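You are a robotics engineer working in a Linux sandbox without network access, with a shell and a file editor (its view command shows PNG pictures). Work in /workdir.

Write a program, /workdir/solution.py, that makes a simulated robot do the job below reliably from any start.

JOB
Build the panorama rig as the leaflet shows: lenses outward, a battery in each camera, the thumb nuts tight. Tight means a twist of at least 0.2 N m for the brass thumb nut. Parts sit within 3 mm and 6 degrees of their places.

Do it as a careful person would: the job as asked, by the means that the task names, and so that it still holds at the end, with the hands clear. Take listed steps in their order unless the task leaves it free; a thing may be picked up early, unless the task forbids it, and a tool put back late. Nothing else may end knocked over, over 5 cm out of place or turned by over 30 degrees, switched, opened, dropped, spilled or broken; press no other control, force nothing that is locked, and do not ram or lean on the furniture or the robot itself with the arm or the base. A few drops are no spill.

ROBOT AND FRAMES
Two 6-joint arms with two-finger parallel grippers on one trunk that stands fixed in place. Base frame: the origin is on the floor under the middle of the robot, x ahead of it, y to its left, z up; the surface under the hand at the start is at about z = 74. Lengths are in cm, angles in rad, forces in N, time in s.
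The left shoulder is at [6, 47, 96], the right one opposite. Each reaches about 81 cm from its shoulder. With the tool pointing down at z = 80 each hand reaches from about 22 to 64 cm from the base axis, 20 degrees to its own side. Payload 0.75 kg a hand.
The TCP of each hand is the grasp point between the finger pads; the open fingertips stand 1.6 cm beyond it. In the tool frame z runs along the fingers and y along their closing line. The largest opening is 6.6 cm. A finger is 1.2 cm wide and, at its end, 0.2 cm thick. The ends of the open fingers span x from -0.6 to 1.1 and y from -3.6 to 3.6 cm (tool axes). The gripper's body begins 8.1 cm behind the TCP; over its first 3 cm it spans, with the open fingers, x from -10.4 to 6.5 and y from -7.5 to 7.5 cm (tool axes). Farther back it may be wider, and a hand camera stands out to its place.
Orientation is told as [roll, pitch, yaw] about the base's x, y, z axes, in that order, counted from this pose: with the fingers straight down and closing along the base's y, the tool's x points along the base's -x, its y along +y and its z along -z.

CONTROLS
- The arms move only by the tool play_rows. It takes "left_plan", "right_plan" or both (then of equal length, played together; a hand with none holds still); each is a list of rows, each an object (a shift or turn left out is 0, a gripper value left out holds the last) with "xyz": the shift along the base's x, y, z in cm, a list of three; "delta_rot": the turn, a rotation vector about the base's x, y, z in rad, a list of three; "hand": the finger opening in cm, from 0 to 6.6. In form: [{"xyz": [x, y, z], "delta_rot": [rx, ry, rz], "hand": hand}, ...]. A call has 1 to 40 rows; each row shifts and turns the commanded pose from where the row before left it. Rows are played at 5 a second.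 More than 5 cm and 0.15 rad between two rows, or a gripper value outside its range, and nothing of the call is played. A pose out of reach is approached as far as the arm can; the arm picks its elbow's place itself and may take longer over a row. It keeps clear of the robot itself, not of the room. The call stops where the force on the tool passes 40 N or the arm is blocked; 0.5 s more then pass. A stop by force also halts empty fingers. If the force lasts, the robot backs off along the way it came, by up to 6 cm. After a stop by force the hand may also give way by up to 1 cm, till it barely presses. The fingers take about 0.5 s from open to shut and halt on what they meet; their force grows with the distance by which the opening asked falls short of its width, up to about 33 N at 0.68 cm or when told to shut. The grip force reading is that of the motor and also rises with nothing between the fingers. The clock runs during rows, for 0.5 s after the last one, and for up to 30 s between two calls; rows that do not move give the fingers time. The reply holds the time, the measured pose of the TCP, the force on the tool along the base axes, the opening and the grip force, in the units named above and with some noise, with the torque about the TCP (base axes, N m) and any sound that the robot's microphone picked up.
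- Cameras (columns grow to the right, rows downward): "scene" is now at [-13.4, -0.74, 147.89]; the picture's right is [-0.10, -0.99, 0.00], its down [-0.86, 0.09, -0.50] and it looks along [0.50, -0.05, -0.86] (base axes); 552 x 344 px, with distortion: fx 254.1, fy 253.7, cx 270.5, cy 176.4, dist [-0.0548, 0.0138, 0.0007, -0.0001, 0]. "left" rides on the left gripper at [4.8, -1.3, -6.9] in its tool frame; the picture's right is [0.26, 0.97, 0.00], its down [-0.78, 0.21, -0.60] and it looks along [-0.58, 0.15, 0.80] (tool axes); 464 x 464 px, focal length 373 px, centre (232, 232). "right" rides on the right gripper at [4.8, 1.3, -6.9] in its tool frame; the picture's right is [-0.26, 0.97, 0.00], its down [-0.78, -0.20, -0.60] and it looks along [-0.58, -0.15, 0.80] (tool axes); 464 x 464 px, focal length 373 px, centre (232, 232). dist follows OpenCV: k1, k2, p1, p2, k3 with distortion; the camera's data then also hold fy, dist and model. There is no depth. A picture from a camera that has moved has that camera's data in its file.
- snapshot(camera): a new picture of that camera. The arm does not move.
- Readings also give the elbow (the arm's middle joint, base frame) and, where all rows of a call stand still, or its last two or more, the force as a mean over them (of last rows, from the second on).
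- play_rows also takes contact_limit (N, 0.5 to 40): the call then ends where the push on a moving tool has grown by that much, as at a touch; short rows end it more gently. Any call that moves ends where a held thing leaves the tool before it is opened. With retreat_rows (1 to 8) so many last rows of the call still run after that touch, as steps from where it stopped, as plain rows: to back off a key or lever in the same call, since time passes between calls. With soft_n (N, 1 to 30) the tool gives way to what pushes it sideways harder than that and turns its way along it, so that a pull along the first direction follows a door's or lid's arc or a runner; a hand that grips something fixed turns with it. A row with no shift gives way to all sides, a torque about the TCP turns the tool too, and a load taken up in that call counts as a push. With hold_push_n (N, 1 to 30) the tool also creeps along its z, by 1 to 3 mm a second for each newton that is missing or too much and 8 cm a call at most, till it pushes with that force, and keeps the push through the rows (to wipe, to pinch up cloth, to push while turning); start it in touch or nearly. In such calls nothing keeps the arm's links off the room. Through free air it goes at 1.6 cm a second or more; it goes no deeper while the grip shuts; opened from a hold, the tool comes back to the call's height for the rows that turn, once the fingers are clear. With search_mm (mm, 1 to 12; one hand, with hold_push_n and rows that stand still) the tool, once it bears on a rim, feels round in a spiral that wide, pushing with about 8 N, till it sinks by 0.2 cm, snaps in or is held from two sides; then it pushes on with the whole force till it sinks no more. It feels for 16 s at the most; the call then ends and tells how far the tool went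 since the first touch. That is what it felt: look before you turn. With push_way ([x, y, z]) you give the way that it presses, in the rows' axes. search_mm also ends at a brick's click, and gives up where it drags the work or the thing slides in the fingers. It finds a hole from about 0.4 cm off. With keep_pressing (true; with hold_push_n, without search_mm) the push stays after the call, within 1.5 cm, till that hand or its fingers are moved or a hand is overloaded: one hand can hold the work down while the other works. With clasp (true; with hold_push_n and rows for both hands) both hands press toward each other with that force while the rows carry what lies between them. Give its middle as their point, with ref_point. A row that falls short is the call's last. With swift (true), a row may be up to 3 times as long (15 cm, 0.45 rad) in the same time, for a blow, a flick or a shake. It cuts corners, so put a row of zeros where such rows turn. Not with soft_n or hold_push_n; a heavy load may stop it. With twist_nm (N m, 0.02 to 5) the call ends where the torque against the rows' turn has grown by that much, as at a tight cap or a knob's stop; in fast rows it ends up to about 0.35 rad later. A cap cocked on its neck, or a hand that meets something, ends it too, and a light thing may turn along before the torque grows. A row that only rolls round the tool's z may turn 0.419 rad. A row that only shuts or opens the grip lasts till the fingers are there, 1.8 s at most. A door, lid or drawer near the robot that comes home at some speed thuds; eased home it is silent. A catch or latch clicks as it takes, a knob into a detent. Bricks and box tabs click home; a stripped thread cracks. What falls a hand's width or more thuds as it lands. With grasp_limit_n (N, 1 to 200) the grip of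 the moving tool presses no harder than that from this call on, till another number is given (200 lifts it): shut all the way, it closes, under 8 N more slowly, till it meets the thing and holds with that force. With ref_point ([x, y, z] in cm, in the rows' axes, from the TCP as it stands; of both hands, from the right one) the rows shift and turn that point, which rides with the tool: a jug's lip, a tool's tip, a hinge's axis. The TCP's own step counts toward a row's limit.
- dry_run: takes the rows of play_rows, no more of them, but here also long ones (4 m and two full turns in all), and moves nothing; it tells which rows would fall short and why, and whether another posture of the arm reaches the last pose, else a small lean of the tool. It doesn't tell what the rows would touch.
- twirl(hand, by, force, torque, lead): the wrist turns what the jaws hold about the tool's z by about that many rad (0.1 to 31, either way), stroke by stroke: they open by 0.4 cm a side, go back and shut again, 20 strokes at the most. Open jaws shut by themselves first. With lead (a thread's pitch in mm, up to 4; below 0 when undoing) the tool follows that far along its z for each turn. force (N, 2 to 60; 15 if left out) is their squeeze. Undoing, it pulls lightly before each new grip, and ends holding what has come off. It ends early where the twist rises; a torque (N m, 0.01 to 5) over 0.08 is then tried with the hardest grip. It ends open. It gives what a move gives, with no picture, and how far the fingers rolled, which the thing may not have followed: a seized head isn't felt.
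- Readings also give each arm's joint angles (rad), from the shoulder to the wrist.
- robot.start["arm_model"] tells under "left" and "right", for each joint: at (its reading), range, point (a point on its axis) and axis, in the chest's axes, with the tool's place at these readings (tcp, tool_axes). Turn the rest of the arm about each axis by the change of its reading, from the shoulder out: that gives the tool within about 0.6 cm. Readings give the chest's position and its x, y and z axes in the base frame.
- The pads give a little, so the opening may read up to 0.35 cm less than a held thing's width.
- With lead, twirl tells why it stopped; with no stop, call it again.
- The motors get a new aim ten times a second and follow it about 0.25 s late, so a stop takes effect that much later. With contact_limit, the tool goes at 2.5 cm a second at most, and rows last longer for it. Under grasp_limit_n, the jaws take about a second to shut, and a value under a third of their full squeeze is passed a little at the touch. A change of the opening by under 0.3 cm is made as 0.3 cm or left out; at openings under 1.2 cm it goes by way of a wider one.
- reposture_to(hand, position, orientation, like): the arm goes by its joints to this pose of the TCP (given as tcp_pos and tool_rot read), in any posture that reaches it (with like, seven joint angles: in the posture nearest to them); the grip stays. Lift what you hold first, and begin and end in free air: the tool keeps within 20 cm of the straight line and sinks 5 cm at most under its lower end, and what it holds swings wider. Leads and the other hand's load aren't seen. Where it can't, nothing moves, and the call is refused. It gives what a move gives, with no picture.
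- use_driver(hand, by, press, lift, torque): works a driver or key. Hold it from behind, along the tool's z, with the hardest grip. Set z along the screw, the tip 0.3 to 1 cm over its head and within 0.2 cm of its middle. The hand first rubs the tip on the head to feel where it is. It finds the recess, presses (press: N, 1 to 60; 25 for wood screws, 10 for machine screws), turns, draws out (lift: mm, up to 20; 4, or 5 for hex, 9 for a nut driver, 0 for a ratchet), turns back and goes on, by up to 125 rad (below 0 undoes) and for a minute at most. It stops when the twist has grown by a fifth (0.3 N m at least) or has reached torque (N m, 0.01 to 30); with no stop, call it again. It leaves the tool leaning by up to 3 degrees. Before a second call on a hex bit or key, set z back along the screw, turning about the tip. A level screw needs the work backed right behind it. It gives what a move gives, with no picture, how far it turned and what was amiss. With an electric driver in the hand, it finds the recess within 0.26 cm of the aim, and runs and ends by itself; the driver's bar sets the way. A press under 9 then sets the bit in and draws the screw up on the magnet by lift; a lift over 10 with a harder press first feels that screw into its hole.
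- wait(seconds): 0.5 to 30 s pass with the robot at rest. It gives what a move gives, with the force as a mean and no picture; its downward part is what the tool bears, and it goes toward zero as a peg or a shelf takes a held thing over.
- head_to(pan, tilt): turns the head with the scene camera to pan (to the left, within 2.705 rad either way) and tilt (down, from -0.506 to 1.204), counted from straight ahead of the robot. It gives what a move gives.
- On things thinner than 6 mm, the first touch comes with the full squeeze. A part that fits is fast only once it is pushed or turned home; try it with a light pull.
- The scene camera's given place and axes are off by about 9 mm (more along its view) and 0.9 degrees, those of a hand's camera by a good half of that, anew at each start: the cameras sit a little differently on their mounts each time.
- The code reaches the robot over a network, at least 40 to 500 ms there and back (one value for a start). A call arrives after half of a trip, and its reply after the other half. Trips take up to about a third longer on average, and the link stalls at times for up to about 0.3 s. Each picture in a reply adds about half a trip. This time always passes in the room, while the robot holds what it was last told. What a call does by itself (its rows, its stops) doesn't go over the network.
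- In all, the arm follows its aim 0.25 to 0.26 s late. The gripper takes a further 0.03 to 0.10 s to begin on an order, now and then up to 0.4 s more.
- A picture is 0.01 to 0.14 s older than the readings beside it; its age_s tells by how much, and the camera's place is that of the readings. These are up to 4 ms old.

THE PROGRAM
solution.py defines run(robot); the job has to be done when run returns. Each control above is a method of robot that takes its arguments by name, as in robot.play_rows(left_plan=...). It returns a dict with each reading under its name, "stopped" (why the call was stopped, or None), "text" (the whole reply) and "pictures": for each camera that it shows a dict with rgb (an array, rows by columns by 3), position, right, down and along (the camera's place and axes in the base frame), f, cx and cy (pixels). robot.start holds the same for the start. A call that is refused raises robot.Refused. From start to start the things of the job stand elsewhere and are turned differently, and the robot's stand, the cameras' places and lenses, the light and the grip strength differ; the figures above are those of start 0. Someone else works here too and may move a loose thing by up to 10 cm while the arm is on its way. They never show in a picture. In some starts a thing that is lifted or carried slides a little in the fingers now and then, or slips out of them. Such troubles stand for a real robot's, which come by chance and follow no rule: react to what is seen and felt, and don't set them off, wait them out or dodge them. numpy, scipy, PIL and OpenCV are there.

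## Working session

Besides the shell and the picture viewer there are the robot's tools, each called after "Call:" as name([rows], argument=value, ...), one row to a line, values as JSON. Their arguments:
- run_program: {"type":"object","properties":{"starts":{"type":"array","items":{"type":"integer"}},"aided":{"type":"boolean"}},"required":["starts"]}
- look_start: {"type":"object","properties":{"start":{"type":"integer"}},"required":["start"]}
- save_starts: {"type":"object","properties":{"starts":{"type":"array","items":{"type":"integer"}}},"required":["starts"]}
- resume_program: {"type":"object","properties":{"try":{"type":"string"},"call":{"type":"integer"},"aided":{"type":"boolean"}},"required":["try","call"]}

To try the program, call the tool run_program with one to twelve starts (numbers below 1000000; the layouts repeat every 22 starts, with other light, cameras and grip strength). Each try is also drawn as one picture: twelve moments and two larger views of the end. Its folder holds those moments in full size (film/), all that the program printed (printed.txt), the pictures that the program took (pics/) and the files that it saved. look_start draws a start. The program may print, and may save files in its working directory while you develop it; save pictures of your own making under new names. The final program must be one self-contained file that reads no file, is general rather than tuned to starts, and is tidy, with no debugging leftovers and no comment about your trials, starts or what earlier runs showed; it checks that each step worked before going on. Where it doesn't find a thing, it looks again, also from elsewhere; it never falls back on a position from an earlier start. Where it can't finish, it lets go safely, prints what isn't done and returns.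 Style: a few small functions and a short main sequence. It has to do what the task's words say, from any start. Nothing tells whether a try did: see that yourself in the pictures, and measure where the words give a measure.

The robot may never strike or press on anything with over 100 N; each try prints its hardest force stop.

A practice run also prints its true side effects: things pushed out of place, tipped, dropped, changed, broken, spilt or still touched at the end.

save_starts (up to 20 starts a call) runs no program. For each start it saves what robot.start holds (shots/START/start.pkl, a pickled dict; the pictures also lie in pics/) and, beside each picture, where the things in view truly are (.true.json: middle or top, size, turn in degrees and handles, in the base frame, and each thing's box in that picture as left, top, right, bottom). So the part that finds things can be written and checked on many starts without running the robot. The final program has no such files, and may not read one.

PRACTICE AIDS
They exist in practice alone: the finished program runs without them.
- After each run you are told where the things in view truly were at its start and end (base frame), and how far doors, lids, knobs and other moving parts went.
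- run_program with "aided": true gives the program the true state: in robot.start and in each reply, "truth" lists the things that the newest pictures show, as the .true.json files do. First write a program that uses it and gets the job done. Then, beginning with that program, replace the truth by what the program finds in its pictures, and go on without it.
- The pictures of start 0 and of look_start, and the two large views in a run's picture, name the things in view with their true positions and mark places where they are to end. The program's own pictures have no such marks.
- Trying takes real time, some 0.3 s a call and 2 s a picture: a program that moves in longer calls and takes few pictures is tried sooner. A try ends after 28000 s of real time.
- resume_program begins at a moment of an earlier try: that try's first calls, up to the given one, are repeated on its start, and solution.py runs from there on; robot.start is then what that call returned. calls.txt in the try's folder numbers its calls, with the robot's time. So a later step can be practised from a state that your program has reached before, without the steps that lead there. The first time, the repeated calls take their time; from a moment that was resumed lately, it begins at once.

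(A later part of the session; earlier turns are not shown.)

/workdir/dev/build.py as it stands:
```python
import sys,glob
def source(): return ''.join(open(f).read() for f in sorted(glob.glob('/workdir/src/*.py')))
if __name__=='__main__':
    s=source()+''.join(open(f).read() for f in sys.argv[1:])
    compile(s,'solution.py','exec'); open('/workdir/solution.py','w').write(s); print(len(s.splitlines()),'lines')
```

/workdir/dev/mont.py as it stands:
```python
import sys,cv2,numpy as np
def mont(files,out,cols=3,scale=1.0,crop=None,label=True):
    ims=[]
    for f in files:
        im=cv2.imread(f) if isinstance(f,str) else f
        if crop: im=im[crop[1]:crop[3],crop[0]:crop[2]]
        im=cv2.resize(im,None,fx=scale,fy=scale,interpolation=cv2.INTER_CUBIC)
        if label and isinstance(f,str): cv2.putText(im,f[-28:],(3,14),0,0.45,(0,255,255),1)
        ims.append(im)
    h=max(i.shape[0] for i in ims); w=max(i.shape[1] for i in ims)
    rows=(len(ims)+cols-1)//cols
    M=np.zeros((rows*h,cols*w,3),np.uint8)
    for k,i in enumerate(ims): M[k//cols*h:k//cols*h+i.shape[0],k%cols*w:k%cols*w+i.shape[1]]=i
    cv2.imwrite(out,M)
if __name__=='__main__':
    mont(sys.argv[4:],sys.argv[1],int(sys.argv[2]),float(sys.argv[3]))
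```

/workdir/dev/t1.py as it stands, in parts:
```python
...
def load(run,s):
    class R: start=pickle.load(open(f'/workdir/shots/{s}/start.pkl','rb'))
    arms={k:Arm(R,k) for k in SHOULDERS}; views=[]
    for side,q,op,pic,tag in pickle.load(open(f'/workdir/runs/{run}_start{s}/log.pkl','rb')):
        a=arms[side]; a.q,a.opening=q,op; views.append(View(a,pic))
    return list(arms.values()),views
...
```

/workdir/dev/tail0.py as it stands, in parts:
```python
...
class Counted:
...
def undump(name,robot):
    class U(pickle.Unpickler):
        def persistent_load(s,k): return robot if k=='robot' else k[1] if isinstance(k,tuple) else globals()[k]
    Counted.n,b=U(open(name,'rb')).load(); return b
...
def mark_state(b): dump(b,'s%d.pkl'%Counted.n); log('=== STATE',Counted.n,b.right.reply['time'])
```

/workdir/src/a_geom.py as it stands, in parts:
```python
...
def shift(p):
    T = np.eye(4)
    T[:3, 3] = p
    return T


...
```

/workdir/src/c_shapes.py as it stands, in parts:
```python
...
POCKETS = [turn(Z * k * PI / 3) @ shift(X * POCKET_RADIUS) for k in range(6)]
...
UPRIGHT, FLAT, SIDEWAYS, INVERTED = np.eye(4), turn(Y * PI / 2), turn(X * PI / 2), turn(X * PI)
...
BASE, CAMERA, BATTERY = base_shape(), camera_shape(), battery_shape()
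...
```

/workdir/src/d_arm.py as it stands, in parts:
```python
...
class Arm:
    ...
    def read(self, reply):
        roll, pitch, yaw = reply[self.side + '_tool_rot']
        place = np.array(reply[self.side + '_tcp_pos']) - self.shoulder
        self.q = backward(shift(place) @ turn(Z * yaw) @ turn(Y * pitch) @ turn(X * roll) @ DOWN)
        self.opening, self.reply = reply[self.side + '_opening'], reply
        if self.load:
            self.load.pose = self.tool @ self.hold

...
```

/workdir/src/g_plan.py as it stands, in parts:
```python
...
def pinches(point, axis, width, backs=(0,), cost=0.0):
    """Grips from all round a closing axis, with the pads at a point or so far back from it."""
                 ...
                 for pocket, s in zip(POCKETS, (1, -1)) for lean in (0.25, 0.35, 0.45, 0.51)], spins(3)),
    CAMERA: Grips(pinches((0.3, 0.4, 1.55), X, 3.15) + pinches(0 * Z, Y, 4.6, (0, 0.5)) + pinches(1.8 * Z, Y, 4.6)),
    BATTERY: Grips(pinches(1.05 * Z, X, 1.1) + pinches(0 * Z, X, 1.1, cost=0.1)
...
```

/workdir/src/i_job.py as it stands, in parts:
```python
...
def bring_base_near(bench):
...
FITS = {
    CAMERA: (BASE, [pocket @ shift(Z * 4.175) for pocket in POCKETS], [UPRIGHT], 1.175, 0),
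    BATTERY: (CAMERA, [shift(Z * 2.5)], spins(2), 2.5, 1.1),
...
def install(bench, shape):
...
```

View /workdir/start0/pics/000_scene.png

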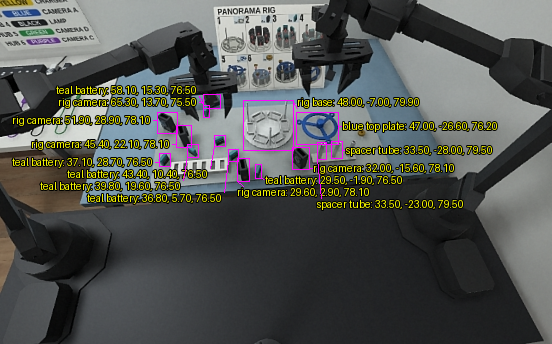

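```bash
cd /workdir && ls runs/015_start1 runs/013_start0 shots shots/0 shots/0/pics; for s in 1 2 3 4 5 7 8 9; do echo "== $s"; tail -2 runs/015_start$s/log.txt; done; cat dev/t1.py dev/t2.py dev/lay.py; python3 -c "
import json;print(json.dumps(json.load(open('shots/1/pics/000_scene.true.json')))[:1500])"
```

```text
runs/013_start0:
calls.txt
film
film.png
log.txt
ov
pics
printed.txt
s117.pkl
s81.pkl
solution.py
survey.pkl

runs/015_start1:
calls.txt
film
film.png
log.txt
pics
printed.txt
s83.pkl
solution.py
survey.pkl

shots:
0
1
10
11
12
13
14
15
16
17
18
19
2
3
4
5
6
7
8
9

shots/0:
pics
start.pkl

shots/0/pics:
000_left.json
000_left.png
000_left.true.json
000_right.json
000_right.png
000_right.true.json
000_scene.json
000_scene.png
000_scene.true.json
== 1
[83] {'plate': 1, 'camera': 6, 'battery': 6, 'nut': 3}
[83] === STATE 83 110.9
== 2
[84] {'plate': 1, 'camera': 6, 'battery': 6, 'nut': 3}
[84] === STATE 84 110.3
== 3
[85] {'plate': 1, 'camera': 6, 'battery': 6, 'nut': 3}
[85] === STATE 85 117.3
== 4
[85] {'plate': 1, 'camera': 6, 'battery': 6, 'nut': 3}
[85] === STATE 85 111.9
== 5
[85] {'plate': 1, 'camera': 5, 'battery': 6, 'nut': 3}
[85] === STATE 85 124.9
== 7
[87] {'plate': 1, 'camera': 5, 'battery': 6, 'nut': 3}
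[87] === STATE 87 108.6
== 8
[82] {'plate': 1, 'camera': 6, 'battery': 5, 'nut': 3}
[82] === STATE 82 129.0
== 9
[88] {'plate': 1, 'camera': 6, 'battery': 6, 'nut': 2}
[88] === STATE 88 115.7
import sys; sys.path.insert(0,'/workdir/dev')
import build,pickle,time,json
exec(build.source()); log=print
from mont import mont
np.set_printoptions(precision=2,suppress=True,linewidth=200)
def draw(v,things,sc=1):
    im=cv2.resize(v.rgb[...,::-1],None,fx=sc,fy=sc)
    for t in things:
        _,_,u,_,_=showing(v,t.shape,t.pose,screens(v,t.at,t.shape.size,[o for o in things if o is not t and o.shape is not MAT]))
        for p in u: cv2.circle(im,tuple((((p+.5)*sc-.5)*8).round().astype(int)),6,(0,0,255),-1,cv2.LINE_AA,3)
    return im
def load(run,s):
    class R: start=pickle.load(open(f'/workdir/shots/{s}/start.pkl','rb'))
    arms={k:Arm(R,k) for k in SHOULDERS}; views=[]
    for side,q,op,pic,tag in pickle.load(open(f'/workdir/runs/{run}_start{s}/log.pkl','rb')):
        a=arms[side]; a.q,a.opening=q,op; views.append(View(a,pic))
    return list(arms.values()),views
def tic(m,t=[time.process_time()]): print('  [%s %.1fs]'%(m,time.process_time()-t[0])); t[0]=time.process_time()
if __name__=='__main__':
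  cv2.setNumThreads(1)
  for s in sys.argv[2:]:
    arms,views=load(sys.argv[1],s); tic('load')
    B=spot_base(views); print(B[:3,3],np.degrees(yaw_of(B))); tic('spot')
    for reach,yaws in((40,np.linspace(-.12,.12,7)),(0,0)):
        S=[x for v in views if (x:=sight_base(v,B,(),reach,yaws))]; tic('sight')
        B,=calibrate(arms,[S]); [v.locate() for v in views]; tic('cal')
        print(len(S),sum(x[0].arm is arms[0] for x in S),B[:3,3],np.degrees(yaw_of(B)),np.array([norm(w@pose_step(inv(v.pose@T)@B)) for v,T,w in S]).round(1))
    things=[Thing(BASE,B)]
    for sh,z,top in((MAT,MAT_TOP,0),(TRAY,MAT_TOP,1.6),(STAND,MAT_TOP,1.)):
        f=find_fixture(sh,views,z,top,np.linspace(-.14,.14,15),things[:1]); print(sh.name,f.pose[:3,3],np.degrees(yaw_of(f.pose)).round(1),round(f.support,2)); things.append(Thing(sh,f.pose)); tic(sh.name)
    print('rel',[apply(inv(things[1].pose),t.at) for t in things[2:]])
    for sh in LOOSE:
        things+=find_loose(sh,views,[t for t in things if t.shape is not MAT],LOOSE[sh][0]); tic(sh.name)
    tr=json.load(open(f'/workdir/shots/{s}/pics/000_scene.true.json'))['things']
    for t in things[4:]:
        P=t.points(); c=apply(t.pose,(t.shape.points.min(0)+t.shape.points.max(0))/2); m=min(tr,key=lambda x:norm(x['centre']-c))
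        print(t.shape.name,c,'tilt %.0f'%np.degrees(np.arccos(t.pose[2,2])),'yaw %.0f'%np.degrees(yaw_of(t.pose@turn(Z*PI/2))),'low %.2f'%P[:,2].min(),'|',m['name'][-6:],c-m['centre'],m['tilt'],m['yaw'])
    mont([draw(v,things) for v in views[:12]],f'/workdir/view/s{s}.png',4,.8)
from t1 import *
import os
def ready(run,s):
    arms,views=load(run,s); f=f'/workdir/dev/cal_{run}_{s}.pkl'
    if not os.path.exists(f):
        B=spot_base(views)
        for reach,yaws in((40,np.linspace(-.12,.12,7)),(0,0)):
            S=[x for v in views if (x:=sight_base(v,B,(),reach,yaws))]
            B=calibrate(arms,S); print([(v.arm.side[0],round(norm(w@pose_step(inv(v.arm.tool_at(v.q)@v.arm.mount@T)@B)),1)) for v,T,w in S]); [v.locate() for v in views]
        pickle.dump((B,[a.errors for a in arms]),open(f,'wb'))
    B,E=pickle.load(open(f,'rb'))
    for a,e in zip(arms,E): a.correct(e)
    [v.locate() for v in views]
    return arms,views,B
if __name__=='__main__':
    arms,views,B=ready('009',0)
    mont([v.rgb[...,::-1].copy() for v in views[:12]],'view/a.png',6,.5)
    ims=[]
    for z in (81.2,76.5):
        tot=np.zeros(CELLS+(3,));cnt=np.zeros(CELLS)
        cells=np.array([[0,CELL,CORNER[0]],[CELL,0,CORNER[1]],[0,0,z],[0,0,1]])
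        for view in views:
            lens=np.array([[view.f,0,view.centre[0]],[0,view.f,view.centre[1]],[0,0,1]]); warp=lens@(inv(view.pose)@cells)[:3]
            flat,free=(cv2.warpPerspective(image,warp,CELLS[::-1],flags=cv2.INTER_LINEAR|cv2.WARP_INVERSE_MAP) for image in((view.rgb/view.light).astype(np.float32),open_part(view)))
            depth=warp[2,0]*np.arange(CELLS[1])+warp[2,1]*np.arange(CELLS[0])[:,None]+warp[2,2]
            w=free*np.clip((60-depth)/25,0,1)*(depth>5); tot+=flat*w[...,None]; cnt+=w
        ims+=[np.clip(tot/(cnt[...,None]+1e-3)*180,0,255).astype(np.uint8)[::-1,::-1,::-1].copy(),cv2.applyColorMap(np.clip(cnt*25,0,255).astype(np.uint8)[::-1,::-1].copy(),cv2.COLORMAP_JET)]
    mont(ims,'view/b.png',2,1.33); mont(['view/a.png','view/b.png'],'view/c.png',1,1,label=False)
    im=cv2.imread('view/c.png'); cv2.imwrite('view/c.png',np.vstack([cv2.imread('view/a.png')[:,:1384],cv2.imread('view/b.png')[:,:1384]]))
import json,sys,pickle
for s in range(20):
    t=json.load(open(f'shots/{s}/pics/000_scene.true.json'))['things']
    print('==',s, len(t))
    for k in ['rig base','rig camera','teal battery','blue top plate','spacer tube']:
        print('  ',k[:12],' '.join('(%.0f,%.0f,%.1f y%.0f t%.0f)'%(*x['centre'],x['yaw'],x['tilt']) for x in t if x['name']==k))
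    print('  ',[ (x['name'],x['centre'],x['size']) for x in t if x['name'] not in ['rig base','rig camera','teal battery','blue top plate','spacer tube']])
{"time_s": 0.0, "things": [{"name": "rig base", "centre": [49.1, -6.0, 79.9], "size": [18.2, 18.2, 10.3], "yaw": 8.0, "tilt": 0, "foot_top_z": [74.8, 85.1], "box": [270, 179, 317, 228]}, {"name": "rig camera", "centre": [39.7, 26.3, 78.1], "size": [4.6, 3.1, 6.6], "yaw": -8.0, "tilt": 0, "foot_top_z": [74.8, 81.4], "box": [199, 211, 212, 232]}, {"name": "teal battery", "centre": [26.4, 20.5, 75.7], "size": [3.2, 1.1, 3.4], "yaw": -100.0, "tilt": 0, "foot_top_z": [74.0, 77.4], "box": [210, 254, 221, 263]}, {"name": "rig camera", "centre": [48.5, 35.7, 77.7], "size": [4.6, 3.1, 6.6], "yaw": 120.0, "tilt": 10, "foot_top_z": [73.9, 81.4], "box": [179, 194, 197, 213]}, {"name": "teal battery", "centre": [59.8, 24.1, 76.5], "size": [3.2, 1.1, 3.4], "yaw": -166.0, "tilt": 0, "foot_top_z": [74.8, 78.2]}, {"name": "rig camera", "centre": [30.5, -8.1, 78.1], "size": [4.6, 3.1, 6.6], "yaw": -40.0, "tilt": 0, "foot_top_z": [74.8, 81.4], "box": [295, 235, 310, 258]}, {"name": "teal battery", "centre": [41.4, 9.5, 76.5], "size": [3.2, 1.1, 3.4], "yaw": 3.0, "tilt": 0, "foot_top_z": [74.8, 78.2], "box": [251, 215, 255, 228]}, {"name": "rig camera", "centre": [52.7, 26.0, 78.1], "size": [4.6, 3.1, 6.6], "yaw": -98.0, "tilt": 0, "foot_top_z": [74.8, 81.4], "box": [206, 186, 221, 202]}, {"name": "teal battery", "centre": [28.3, 25.8, 76.5], "size": [3.2, 1.1, 3.4], "yaw": -26.0, "tilt": 0, "foot_top_z": [74.8, 78.2], "box": [195, 245, 206, 258]}, {"name": "rig camera", "centre": [43.5, 16.7, 7
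```

```bash
cd /workdir && cat runs/015_start1/printed.txt | head -50; ls runs/015_start1/*.txt runs/015_start1/*.json 2>/dev/null; head -c 1500 runs/015_start1/calls.txt; cat runs/015_start1/log.txt
```

```text
runs/015_start1/calls.txt
runs/015_start1/log.txt
runs/015_start1/printed.txt
1 0.8 s reposture_to
2 4.8 s play_rows
3 5.7 s reposture_to
4 10.9 s play_rows
5 11.0 s snapshot
6 16.4 s play_rows
7 16.6 s snapshot
8 22.3 s play_rows
9 22.4 s snapshot
10 26.7 s play_rows
11 26.8 s snapshot
12 32.2 s play_rows
13 32.3 s snapshot
14 37.5 s play_rows
15 37.6 s snapshot
16 42.1 s play_rows
17 42.2 s snapshot
18 47.4 s play_rows
19 47.5 s snapshot
20 52.8 s play_rows
21 52.9 s snapshot
22 57.0 s play_rows
23 57.1 s snapshot
24 62.6 s play_rows
25 62.8 s snapshot
26 67.9 s play_rows
27 68.0 s snapshot
28 71.6 s play_rows
29 71.8 s snapshot
30 75.8 s play_rows
31 76.0 s snapshot
32 79.1 s play_rows
33 79.2 s snapshot
34 84.2 s play_rows
35 84.3 s snapshot
36 89.6 s play_rows
37 89.7 s snapshot
38 93.0 s play_rows
39 93.1 s snapshot
40 97.2 s play_rows
41 97.4 s snapshot
42 106.1 s play_rows
43 110.9 s play_rows
44 117.0 s play_rows
45 117.1 s snapshot
46 122.8 s play_rows
47 122.9 s snapshot
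48 128.0 s play_rows
49 128.2 s snapshot
50 132.5 s play_rows
51 132.6 s snapshot
52 137.7 s play_rows
53 137.8 s snapshot
54 143.1 s play_rows
55 143.3 s snapshot
56 147.2 s play_rows
57 147.3 s snapshot
58 152.6 s play_rows
59 152.7 s snapshot
60 157.8 s play_rows
61 157.9 s snapshot
62 162.0 s play_rows
63 162.2 s snapshot
64 167.3 s play_rows
65 167.4 s snapshot
66 172.7 s play_rows
67 172.8 s snapshot
68 176.3 s play_rows
69 176.5 s snapshot
70 180.4 s play_rows
71 180.5 s snapshot
72 184.0 s play_rows
73 185.4 s play_rows
74 185.6 s snapshot
75 190.7 s play_rows
76 190[83]     plate [ 56.1  -28.89  74.75] 0.88 947 0.3
[83]     camera [30.52 -7.85 78.1 ] 0.87 507 0.23
[83]     camera [47.87 35.7  77.73] 0.86 380 0.29
[83]     camera [39.37 26.71 78.12] 0.84 550 0.22
[83]     camera [43.11 16.51 78.09] 0.82 585 0.23
[83]     camera [52.7  26.15 78.1 ] 0.81 715 0.27
[83]     camera [30.76  2.27 78.08] 0.8 588 0.22
[83]     camera [ 70.35 -22.58  78.08] 0.37 358 0.07
[83]     camera [ 22.   -38.8   74.39] 0.35 175 0.08
[83]     battery [58.03 16.77 76.49] 0.71 546 0.26
[83]     battery [41.14  9.62 76.46] 0.68 500 0.26
[83]     battery [59.53 24.28 76.51] 0.65 479 0.26
[83]     battery [27.95 25.88 76.47] 0.62 305 0.27
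[83]     battery [38.07 33.   76.49] 0.6 285 0.25
[83]     battery [26.09 20.55 75.67] 0.56 256 0.25
[83]     nut [ 39.69 -53.98  74.95] 0.76 257 0.31
[83]     nut [ 27.6  -24.06  75.69] 0.72 213 0.39
[83]     nut [ 39.64 -40.2   75.7 ] 0.71 344 0.47
[83] {'plate': 1, 'camera': 6, 'battery': 6, 'nut': 3}
[83] === STATE 83 110.9
```

```bash
cd /workdir && python3 - <<'E'
import re
p='src/i_job.py'; s=open(p).read()
s=s.replace("CAMERA: (BASE, [pocket @ shift(Z * 4.175) for pocket in POCKETS], [UPRIGHT], 1.175, 0),","CAMERA: (BASE, [pocket @ shift(Z * 4.3) for pocket in POCKETS], [UPRIGHT], 1.05, 0),")
open(p,'w').write(s)
p='src/g_plan.py'; s=open(p).read()
s=s.replace("pinches((0.3, 0.4, 1.55), X, 3.15)","pinches((0.3, 0.4, 1.55), X, 3.1)")
open(p,'w').write(s)
E
cat > dev/x6.py <<'E'
def run(robot):
    robot=Counted(robot); b=undump('/workdir/runs/015_start1/s83.pkl',robot)
    bring_base_near(b); mark_state(b)
    install(b,CAMERA)
    install(b,BATTERY)
E
python3 dev/build.py dev/tail0.py dev/x6.py
```

```text
1283 lines
```

Call:
resume_program(try="015_start1", call=83)

```text
start 1: the program ran to its end; ended at 1098 s after 415 calls; force stops 4, the hardest at 48 N; side effects: none; picture: runs/016_start1/film.png
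truly, at the start (base frame, cm): rig base middle [49.1, -6.0, 79.9], turned 8.0 degrees; rig camera middle [39.7, 26.3, 78.1], turned -8.0 degrees; teal battery middle [26.4, 20.5, 75.7], turned -100.0 degrees; rig camera middle [48.5, 35.7, 77.7], turned 120.0 degrees; teal battery middle [59.8, 24.1, 76.5], turned -166.0 degrees; rig camera middle [30.5, -8.1, 78.1], turned -40.0 degrees; teal battery middle [41.4, 9.5, 76.5], turned 3.0 degrees; rig camera middle [52.7, 26.0, 78.1], turned -98.0 degrees; teal battery middle [28.3, 25.8, 76.5], turned -26.0 degrees; rig camera middle [43.5, 16.7, 78.1], turned 152.0 degrees; teal battery middle [38.4, 32.9, 76.5], turned 133.0 degrees; rig camera middle [31.2, 2.4, 78.1], turned 144.0 degrees; teal battery middle [58.3, 16.6, 76.5], turned 116.0 degrees; blue top plate middle [56.2, -27.9, 76.2], turned -179.0 degrees; spacer tube middle [33.5, -23.0, 79.5], turned -90.0 degrees; spacer tube middle [33.5, -28.0, 79.5], turned -90.0 degrees
truly, at the end (base frame, cm): rig base middle [48.6, -31.9, 79.9], turned 170.0 degrees; rig camera middle [50.8, -37.8, 79.1], turned 20.0 degrees; teal battery middle [44.8, -36.6, 81.5], turned -40.0 degrees; rig camera middle [52.7, -27.2, 79.1], turned 139.0 degrees; teal battery middle [42.8, -30.7, 81.5], turned -100.0 degrees; rig camera middle [54.8, -33.0, 79.1], turned 80.0 degrees; teal battery middle [52.5, -27.4, 81.5], turned -40.0 degrees; rig camera middle [42.5, -30.8, 79.1], turned -100.0 degrees; teal battery middle [46.6, -26.3, 81.5], turned 20.0 degrees; rig camera middle [46.6, -26.0, 79.1], turned -160.0 degrees; teal battery middle [54.6, -32.9, 81.5], turned 79.0 degrees; rig camera middle [44.6, -36.7, 79.1], turned -40.0 degrees; teal battery middle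 [50.6, -37.6, 81.5], turned 19.0 degrees; blue top plate middle [32.7, -57.2, 75.4], turned 94.0 degrees; spacer tube middle [33.5, -23.0, 79.5], turned -90.0 degrees; spacer tube middle [33.5, -28.0, 79.5], turned -90.0 degrees
```

```bash
cd /workdir; grep -v "route\|STATE" runs/016_start1/log.txt | cut -c1-170 | head -230
```

```text
[83] site [ 48.25 -31.75  74.8 ] 44.91798080947095 ['plate']
[83] leg plate [ 56.1  -28.89  74.75] right -> [ 30.25 -59.75  74.  ] 0
[86]   refit plate 0.83 129 [0.   0.03 0.11] [-0.23 -0.15 -0.07]
[89]   shut plate right [-0.   -0.06 -0.07] 2.73 2.8 lean 0
[96]   hold plate 0.85 63 [-0.02  0.02 -0.06] [-0.1  -0.14  0.01] 2.73
[98]   down [1.37 2.49 0.19]
[101]   refit plate 0.76 136 [-0.04  0.01  0.09] [-0.47  0.04  4.53]
[101] site [ 48.25 -31.75  74.8 ] 44.91798080947095 []
[101] leg base [48.92 -5.87 74.8 ] right -> [ 48.25 -31.75  74.8 ] 0
[105]   refit base 0.92 195 [ 0.   -0.01  0.03] [-0.01 -0.08  0.  ]
[111]   shut base right [-0.12 -0.04 -0.07] 3.18 3.18 lean 14
[116]   hold base 0.78 103 [ 0.03  0.02 -0.03] [-0.41  0.27  0.1 ] 3.18
[118]   down [ 0.25 -0.03  0.12]
[121]   refit base 0.90 204 [-0.01 -0.01  0.1 ] [-0.2   0.09 -0.1 ]
[121] site [ 48.25 -31.75  74.8 ] 44.91798080947095 []
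[121] leg camera [30.76  2.27 78.08] right -> [ 44.65 -36.32  79.22] 1
[123]   refit camera 0.91 68 [ 0.01 -0.01  0.03] [-0.05  0.13  0.19]
[127]   shut camera right [ 0.09 -0.09 -0.03] 3.06 3.1 lean 0
[131]   hold camera 0.85 61 [-0.02  0.01 -0.15] [ 0.13 -0.23  0.02] 3.06
[131]   refit base 0.89 78 [-0.01 -0.01 -0.  ] [ 0.01 -0.05  0.15]
[134]     ready off mm [0.61 0.97 4.52] rot [ 0.02 -0.37 -0.17] F [-6.6, -2.0, 0.4] None
[135]     peck off mm [ 0.23 -0.69 -7.17] rot [-0.14  0.04 -0.09] F [0.5, 0.7, 3.0] None
[136]     down off mm [  0.5   -0.8  -10.87] rot [-0.05 -0.04 -0.09] F [-3.7, -0.5, 9.7] None
[139]   refit camera 0.88 63 [ 0.02 -0.03 -0.07] [ 0.46 -0.05 -0.07]
[139] leg camera [30.52 -7.85 78.1 ] right -> [ 54.35 -32.84  79.19] 2
[141]   refit camera 0.88 66 [0.02 0.02 0.02] [ 0.04 -0.06  0.45]
[145]   shut camera right [-0.12 -0.11 -0.07] 3.03 3.1 lean 0
[150]   hold camera 0.84 64 [0.04 0.03 0.53] [-0.29  2.57 -0.2 ] 3.03
[150]   refit base 0.89 87 [ 0.03 -0.   -0.01] [-0.01 -0.14 -0.02]
[151]     ready off mm [-0.67 -0.69  4.11] rot [ 0.25  0.34 -0.06] F [-10.7, -4.0, -0.3] None
[152]     peck off mm [ 0.84  0.66 -5.71] rot [ 0.1  -0.32 -0.  ] F [-0.1, -1.0, 1.3] None
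[153]     down off mm [  1.04   0.85 -10.21] rot [ 0.1  -0.32  0.12] F [1.7, -0.1, 8.3] None
[156]   refit camera 0.89 68 [0.05 0.05 0.01] [ 0.2  -0.15 -0.06]
[156] leg camera [43.11 16.51 78.09] left -> [30.5 -0.5 78.1] None
[159]   refit camera 0.82 64 [-0.    0.05  0.05] [ 0.26 -0.12 -0.  ]
[163]   shut camera left [-0.13 -0.04 -0.18] 3.03 3.1 lean 0
[166]   hold camera 0.81 73 [-0.02  0.01 -0.07] [ 0.16 -0.04 -0.13] 3.03
[168]   down [ 0.13 -0.03  0.06]
[171]   refit camera 0.80 77 [-0.05  0.03  0.08] [ 0.04  1.37 -0.02]
[171] leg camera [30.58 -0.5  78.18] right -> [ 46.48 -26.2   79.17] 3
[174]   refit camera 0.90 68 [ 0.08 -0.02  0.  ] [-0.01 -1.08  0.  ]
[177]   shut camera right [ 0.12 -0.13 -0.06] 3.03 3.1 lean 0
[181]   hold camera 0.86 62 [ 0.04  0.02 -0.03] [-0.45 -0.31 -0.52] 3.03
[181]   refit base 0.86 91 [-0.    0.03 -0.02] [ 0.06 -0.03 -0.05]
[185]     ready off mm [ 0.47 -0.48  4.85] rot [-0.3  -0.09 -0.02] F [9.8, 5.8, -3.9] None
[186]     peck off mm [ 1.59 -0.93 -0.87] rot [ 0.17 -0.25 -0.07] F [-5.3, -2.0, 9.7] None
[188]     ready off mm [-0.5  -0.9   4.84] rot [-0.41  0.3  -0.14] F [-6.7, -4.0, 0.7] None
[189]     peck off mm [ 0.46 -0.79 -6.86] rot [-0.2   0.01 -0.06] F [0.1, 0.6, 2.7] None
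[190]     down off mm [  0.79  -0.42 -10.16] rot [-0.12 -0.03 -0.06] F [-1.6, 0.2, 9.3] None
[193]   refit camera 0.88 62 [ 0.05 -0.09  0.04] [-0.26  0.22 -0.28]
[193] leg camera [52.7  26.15 78.1 ] left -> [30.5 -0.5 78.1] None
[196]   refit camera 0.83 75 [-0.02  0.    0.09] [-0.02 -0.43 -0.28]
[200]   shut camera left [ 0.08 -0.09 -0.12] 3.03 3.1 lean 1
[204]   hold camera 0.80 73 [-0.    0.03 -0.01] [-0.57  0.02 -0.19] 3.03
[206]   down [-0.08  0.1   0.06]
[209]   refit camera 0.81 63 [-0.   -0.04  0.05] [ 0.01 -0.04  0.2 ]
[209] leg camera [30.42 -0.44 78.15] right -> [ 42.64 -30.72  79.15] 0
[212]   refit camera 0.82 65 [ 0.03 -0.01  0.01] [-0.08  0.05  0.07]
[215]   shut camera right [-0.01 -0.01 -0.08] 3.03 3.1 lean 0
[219]   hold camera 0.84 62 [ 0.03  0.01 -0.04] [-0.24 -0.14 -0.27] 3.03
[219]   refit base 0.78 51 [-0.01  0.01  0.01] [-0.01 -0.01 -0.04]
[220]     ready off mm [-0.53  0.02  2.65] rot [-0.06  0.08  0.13] F [0.1, -1.8, 2.8] None
[221]     peck off mm [ 0.39 -0.84 -7.04] rot [ 0.09 -0.07 -0.25] F [1.5, 1.2, 2.0] None
[222]     down off mm [  0.58  -0.53 -10.43] rot [ 0.1  -0.07 -0.36] F [-1.6, -0.6, 11.2] None
[225]   refit camera 0.84 63 [ 0.01 -0.05  0.  ] [-0.08  0.62 -0.52]
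[225] leg camera [39.37 26.71 78.12] left -> [30.5 -0.5 78.1] None
[229]   refit camera 0.80 79 [0.03 0.06 0.08] [ 1.38 -0.14 -0.13]
[233]   shut camera left [ 0.04 -0.07  0.02] 3.03 3.1 lean 2
[236]   hold camera 0.79 72 [0.02 0.04 0.02] [-1.62 -0.46  0.09] 3.03
[238]   down [ 0.07 -0.12  0.04]
[241]   refit camera 0.80 61 [-0.01  0.02  0.04] [ 0.05 -0.    0.03]
[241] leg camera [30.56 -0.6  78.14] right -> [ 50.5  -37.37  79.2 ] 0
[244]   refit camera 0.82 64 [-0.02 -0.05  0.02] [-0.21 -0.03 -0.02]
[247]   shut camera right [-0.06  0.17 -0.17] 3.03 3.1 lean 0
[251]   hold camera 0.81 70 [ 0.03 -0.   -0.04] [ 0.06  0.12 -0.18] 3.03
[251]   refit base 0.76 24 [ 0.01 -0.02  0.04] [-0.04 -0.02  0.04]
[257]     ready off mm [-0.68 -0.62  2.68] rot [ 0.12  0.43 -0.03] F [-8.6, -1.0, 0.5] None
[258]     peck off mm [ 0.53 -0.6  -6.9 ] rot [ 0.02 -0.2  -0.  ] F [1.3, -0.9, 3.1] None
[259]     down off mm [  0.73  -0.62 -10.79] rot [ 0.02 -0.19  0.12] F [1.1, 0.4, 7.3] None
[262]   refit camera 0.80 64 [ 0.06 -0.05 -0.01] [-0.03  0.53  0.09]
[262] leg camera [47.87 35.7  77.73] left -> [30.5 -0.5 78.1] None
[265]   refit camera 0.81 66 [0.02 0.03 0.04] [ 0.07 -0.29 -0.13]
[269]   shut camera left [-0.    0.1  -0.09] 3.03 3.1 lean 10
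[272]   hold camera 0.81 73 [ 0.04  0.   -0.04] [0.41 0.01 0.1 ] 3.03
[274]   down [ 0.04 -0.02  0.06]
[277]   refit camera 0.81 63 [-0.01 -0.    0.07] [-0.   -0.11  0.03]
[277] leg camera [30.54 -0.52 78.17] right -> [ 52.33 -27.23  79.21] 0
[280]   refit camera 0.90 67 [0.03 0.   0.01] [ 0.03  0.1  -0.01]
[283]   shut camera right [-0.    0.07  0.07] 3.06 3.1 lean 0
[287]   hold camera 0.83 62 [0.07 0.01 0.32] [-0.04  1.83 -0.14] 3.03
[287]   refit base 0.75 47 [ 0.02  0.   -0.03] [-0.04  0.01 -0.09]
[288]     ready off mm [ 0.02 -0.99  3.7 ] rot [0.04 0.34 0.48] F [3.5, -0.2, 2.1] None
[289]     peck off mm [ 0.21  0.37 -6.1 ] rot [-0.02 -0.08 -0.01] F [1.0, 0.8, 1.9] None
[290]     down off mm [  0.51   0.17 -10.1 ] rot [-0.02 -0.07 -0.  ] F [0.6, -1.2, 6.8] None
[293]   refit camera 0.78 73 [ 0.04 -0.02  0.02] [ 0.11  0.1  -0.23]
[293] leg battery [41.14  9.62 76.46] left -> [30.   1.5 76.5] None
[296]   refit battery 0.82 42 [ 0.03  0.07 -0.02] [ 2.12  0.18 -0.13]
[301]   shut battery left [-0.08  0.09 -0.08] 0.99 1.1 lean 2
[304]   hold battery 0.58 35 [-0.03  0.03  0.27] [ 0.02 -1.16 -0.02] 0.99
[306]   down [ 0.02 -0.12 -0.12]
[309]   refit battery 0.86 42 [ 0.05  0.07 -0.03] [-0.17 -2.48  0.24]
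[309] leg battery [30.07  1.45 76.47] right -> [ 52.39 -27.25  82.79] 2
[312]   refit battery 0.85 45 [ 0.03 -0.04 -0.02] [-0.27  0.58 -0.26]
[317]   shut battery right [-0.05  0.03  0.08] 0.99 1.1 lean 2
[321]   hold battery 0.74 36 [ 0.02 -0.   -0.02] [0.73 1.44 0.39] 0.99
[321]   refit camera 0.73 39 [ 0.    0.01 -0.  ] [ 0.05  0.07 -0.07]
[326]     ready off mm [0.18 0.57 4.2 ] rot [-0.19 -0.32 -0.32] F [-0.6, -0.1, -5.0] None
[327]     peck off mm [ 2.29  2.08 -4.5 ] rot [ 0.39 -0.61  0.23] F [1.6, 0.8, 2.3] None
[328]     down off mm [  5.38   3.68 -12.11] rot [ 0.69 -1.13  0.03] F [0.1, 1.1, 6.5] None
[331]   refit battery 0.78 18 [-0.04 -0.04 -0.05] [0.02 0.02 0.13]
[331] leg battery [38.07 33.   76.49] left -> [30.   1.5 76.5] None
[334]   refit battery 0.89 42 [-0.    0.03 -0.01] [ 0.7  -0.29  0.23]
[338]   shut battery left [-0.05 -0.   -0.05] 0.99 1.1 lean 0
[341]   hold battery 0.61 33 [-0.09  0.03  0.14] [ 0.01  0.81 -0.1 ] 0.99
[343]   down [ 0.19  0.06 -0.14]
[346]   refit battery 0.88 42 [-0.02  0.06 -0.02] [-0.2  -1.1   0.45]
[346] leg battery [30.17  1.62 76.48] right -> [ 54.41 -32.79  82.81] 0
[349]   refit battery 0.86 42 [ 0.04 -0.01 -0.01] [ 0.25  0.17 -0.47]
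[355]   shut battery right [ 0.02 -0.14  0.1 ] 0.99 1.1 lean 1
[359]   hold battery 0.72 32 [-0.03 -0.   -0.06] [-0.07  0.01  0.32] 0.99
[359]   refit camera 0.73 37 [ 0.04 -0.01 -0.02] [-0.01  0.02 -0.17]
[360]     ready off mm [-1.16 -0.25  4.3 ] rot [-0.09  0.11 -0.29] F [1.3, 0.4, 2.3] None
[361]     peck off mm [ 0.32 -0.06 -6.8 ] rot [-0.08  0.12  0.07] F [-0.1, 0.7, 3.6] None
[362]     down off mm [  0.71  -0.17 -15.89] rot [-0.08  0.13  0.09] F [0.3, 0.8, 4.5] None
[365]   refit battery 0.78 18 [ 0.01  0.03 -0.07] [-0.07 -0.07 -0.18]
[365] leg battery [26.09 20.55 75.67] left -> [30.   1.5 76.5] None
[368]   refit battery 0.69 61 [-0.05  0.06 -0.02] [0.5  3.25 0.53]
[371]   shut battery left [0.01 0.09 0.06] 0.99 1.1 lean 2
[375]   hold battery 0.64 33 [0.01 0.02 0.02] [ 0.54 -0.09 -0.07] 0.99
[377]   down [-0.03 -0.01 -0.11]
[380]   refit battery 0.85 42 [ 0.03  0.04 -0.03] [-0.14 -2.46  0.61]
[380] leg battery [30.    1.53 76.47] right -> [ 44.67 -36.39  82.74] 6
[383]   refit battery 0.83 30 [ 0.03 -0.01 -0.03] [ 0.04 -0.03 -0.43]
[389]   shut battery right [-0.02  0.03 -0.2 ] 0.99 1.1 lean 2
[394]   hold battery 0.72 37 [ 0.04 -0.01  0.23] [ 0.17 -0.52  0.64] 0.99
[394]   refit camera 0.79 37 [0.   0.03 0.  ] [ 0.02  0.   -0.06]
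[395]     ready off mm [ 0.21 -0.05  4.61] rot [ 0.27  0.12 -0.8 ] F [1.6, -0.4, 4.5] None
[396]     peck off mm [-0.29 -0.33 -6.51] rot [-0.23 -0.25 -0.02] F [0.7, -0.6, 3.3] None
[397]     down off mm [ -0.14  -0.27 -16.5 ] rot [-0.3  -0.17 -0.  ] F [0.6, -0.8, 3.7] None
[400]   refit battery 0.77 17 [ 0.01 -0.05 -0.18] [ 0.09 -0.01  0.2 ]
[400] leg battery [27.95 25.88 76.47] left -> [30.   1.5 76.5] None
[403]   refit battery 0.88 42 [ 0.08  0.01 -0.02] [ 1.49 -0.97  1.4 ]
[407]   shut battery left [0.11 0.15 0.08] 0.99 1.1 lean 2
[410]   hold battery 0.65 31 [-0.04  0.03  0.07] [ 0.22 -0.88 -0.13] 0.99
[412]   down [-0.05  0.13 -0.16]
[415]   refit battery 0.86 42 [ 0.06  0.06 -0.03] [-0.21 -2.15  0.13]
[415] leg battery [30.01  1.69 76.47] right -> [ 46.53 -26.24  82.79] 2
[418]   refit battery 0.86 42 [-0.05  0.   -0.02] [ 0.02  1.52 -0.67]
[421]   shut battery right [ 0.18  0.02 -0.21] 0.99 1.1 lean 1
[425]   hold battery 0.72 34 [0.02 0.01 0.12] [0.17 0.94 0.54] 0.99
[425]   refit camera 0.73 39 [-0.    0.03  0.  ] [0.01 0.02 0.05]
[427]     ready off mm [-0.94 -0.47  3.38] rot [-0.07 -0.01  0.07] F [4.1, 4.2, -3.9] None
[428]     peck off mm [-0.13  0.55 -4.93] rot [ 0.13 -0.07  0.14] F [0.1, 1.1, 3.1] None
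[429]     down off mm [  0.19   0.46 -15.12] rot [ 0.16 -0.11  0.17] F [0.6, 1.0, 2.1] None
[432]   refit battery 0.78 18 [-0.04  0.03 -0.08] [ 0.01 -0.03  0.61]
[432] leg battery [58.03 16.77 76.49] left -> [30.   1.5 76.5] None
[435]   refit battery 0.91 54 [ 0.03 -0.01 -0.02] [ 0.45 -0.67  0.83]
[438]   shut battery left [ 0.14  0.03 -0.  ] 0.99 1.1 lean 15
[441]   hold battery 0.59 35 [0.01 0.04 0.16] [-0.11 -0.64 -0.15] 0.99
[443]   down [ 0.24  0.05 -0.15]
[446]   refit battery 0.82 54 [ 0.01  0.04 -0.03] [-0.32 -1.52  1.69]
[446] leg battery [30.25  1.59 76.47] right -> [ 50.58 -37.42  82.83] 0
[449]   refit battery 0.81 30 [ 0.01  0.11 -0.02] [ 0.18  0.02 -1.66]
[453]   shut battery right [0.04 0.08 0.03] 0.99 1.1 lean 2
[457]   hold battery 0.75 32 [ 0.03  0.   -0.12] [ 0.42 -1.02  0.36] 0.99
[457]   refit camera 0.50 46 [-0.05  0.    0.  ] [0.03 0.03 0.09]
[462]     ready off mm [0.54 0.03 5.18] rot [ 0.27 -0.02 -0.21] F [9.9, 2.3, -2.8] None
[463]     peck off mm [-0.81 -0.44 -6.99] rot [ 0.2   0.25 -0.19] F [0.6, 0.1, 3.2] None
[464]     down off mm [ -2.43  -0.2  -15.17] rot [ 0.14  0.47 -0.18] F [-4.2, -1.0, 4.3] None
[467]   refit battery 0.77 17 [-0.01 -0.01 -0.12] [-0.01 -0.02 -0.58]
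[467] leg battery [59.53 24.28 76.51] left -> [30.   1.5 76.5] None
[470]   refit battery 0.90 54 [ 0.01  0.08 -0.03] [ 0.5   0.42 -0.  ]
[474]   shut battery left [-0.04 -0.04 -0.04] 0.99 1.1 lean 15
[477]   hold battery 0.58 39 [-0.01  0.04  0.05] [-0.08  1.   -0.12] 0.99
[479]   down [ 0.01 -0.09 -0.09]
[482]   refit battery 0.85 54 [ 0.03  0.09 -0.03] [-0.18 -1.4   1.3 ]
[482] leg battery [30.05  1.5  76.47] right -> [ 42.66 -30.75  82.77] 0
[485]   refit battery 0.87 42 [-0.02  0.01 -0.02] [ 0.02  0.81 -1.38]
[488]   shut battery right [ 0.07 -0.01  0.07] 0.99 1.1 lean 1
[492]   hold battery 0.72 32 [ 0.06  0.01 -0.16] [0.11 0.24 0.27] 0.99
[492]   refit camera 0.74 40 [ 0.03  0.   -0.  ] [-0.01 -0.01  0.03]
[493]     ready off mm [ 0.36 -0.62  4.11] rot [-0.04 -0.35  0.06] F [0.8, 1.0, 3.4] None
[494]     peck off mm [ 0.81  0.36 -7.19] rot [-0.05  0.07  0.02] F [0.5, 1.2, 3.6] None
[495]     down off mm [  1.47   0.47 -14.98] rot [-0.03  0.13  0.04] F [-2.0, -0.4, 9.0] None
[498]   refit battery 0.77 18 [-0.04  0.02  0.04] [-0.03 -0.    1.05]
```

View /workdir/runs/016_start1/film.png

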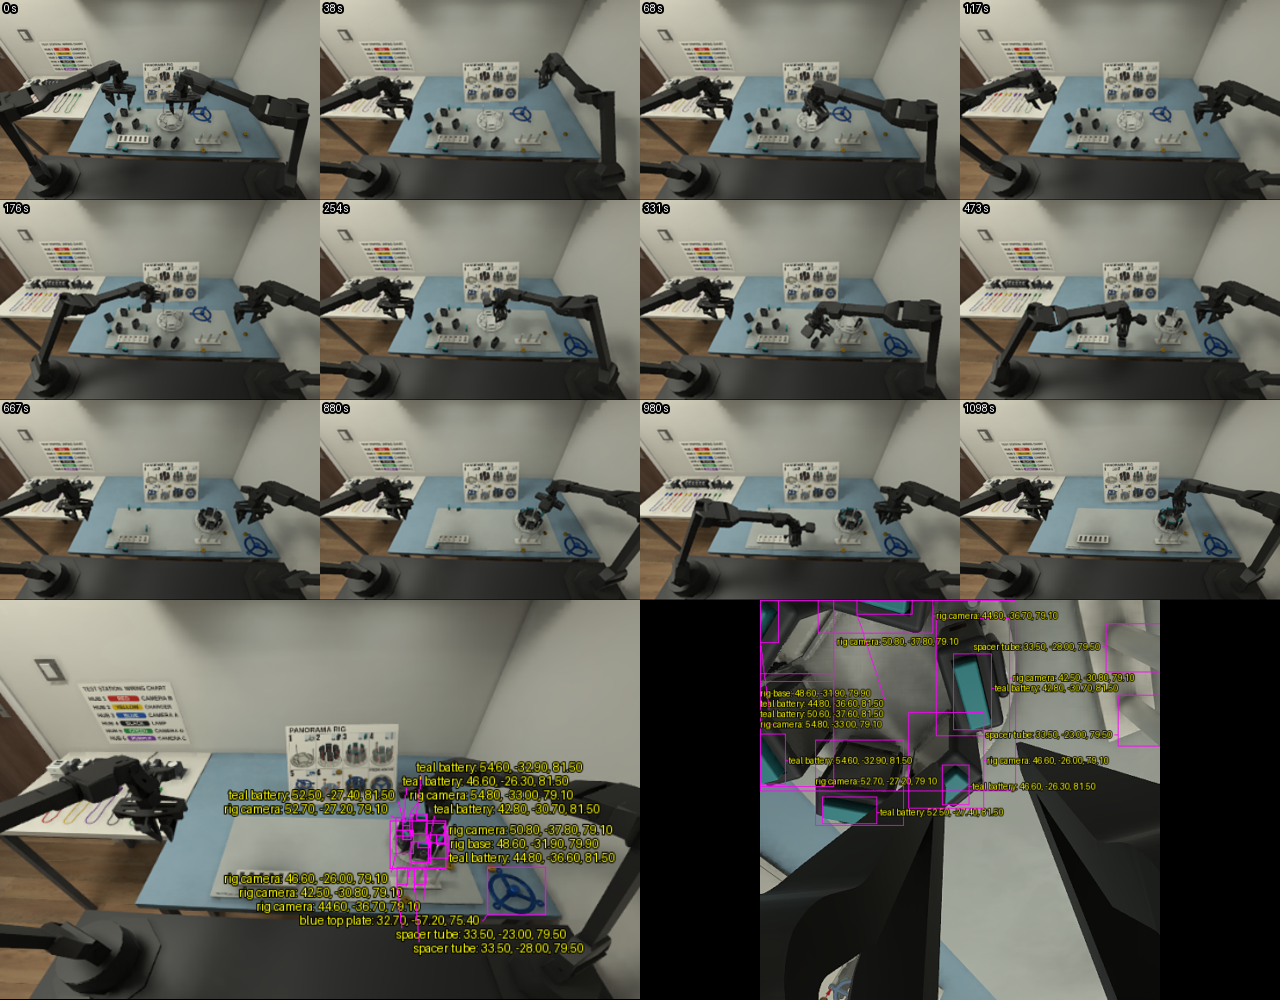

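```bash
cd /workdir && sed -n 86,102p runs/016_start1/calls.txt; ls runs/016_start1/film runs/016_start1/ov | head -30; ls runs/016_start1/pics | head; python3 dev/mont.py view/a.png 3 0.5 runs/016_start1/ov/0086* runs/016_start1/ov/0096* runs/016_start1/ov/0101*
```

```text
86 219.3 s snapshot
87 221.0 s play_rows
88 222.4 s play_rows
89 223.7 s play_rows
90 225.3 s play_rows
91 232.2 s play_rows
92 233.4 s play_rows
93 234.4 s play_rows
94 235.2 s reposture_to
95 237.0 s play_rows
96 237.1 s snapshot
97 238.8 s play_rows
98 241.1 s play_rows
99 242.3 s play_rows
100 244.5 s play_rows
101 244.6 s snapshot
102 245.8 s reposture_to
runs/016_start1/film:
00_0s.png
01_38s.png
02_68s.png
03_117s.png
04_176s.png
05_254s.png
06_331s.png
07_473s.png
08_667s.png
09_880s.png
10_980s.png
11_1098s.png

runs/016_start1/ov:
0086_plate.jpg
0096_plate.jpg
0101_plate.jpg
0105_base.jpg
0116_base.jpg
0121_base.jpg
0123_camera.jpg
0131_base.jpg
0131_camera.jpg
0139_camera.jpg
0141_camera.jpg
0150_base.jpg
0150_camera.jpg
0156_camera.jpg
0159_camera.jpg
108_left.json
108_left.png
112_right.json
112_right.png
123_right.json
123_right.png
129_right.json
129_right.png
134_right.json
134_right.png
```

View /workdir/view/a.png

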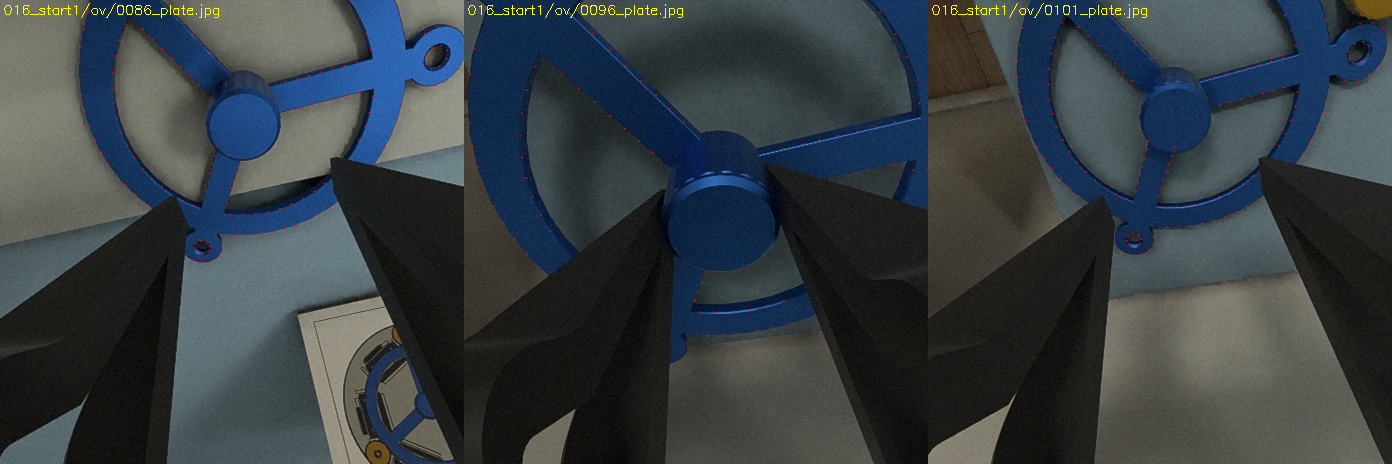

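```bash
cd /workdir && python3 dev/mont.py view/a.png 4 0.62 shots/{0,1,2,3,4,5,6,7,8,9,10,11,12,13,14,15,16,17,18,19}/pics/000_scene.png
```

```text
(no output)
```

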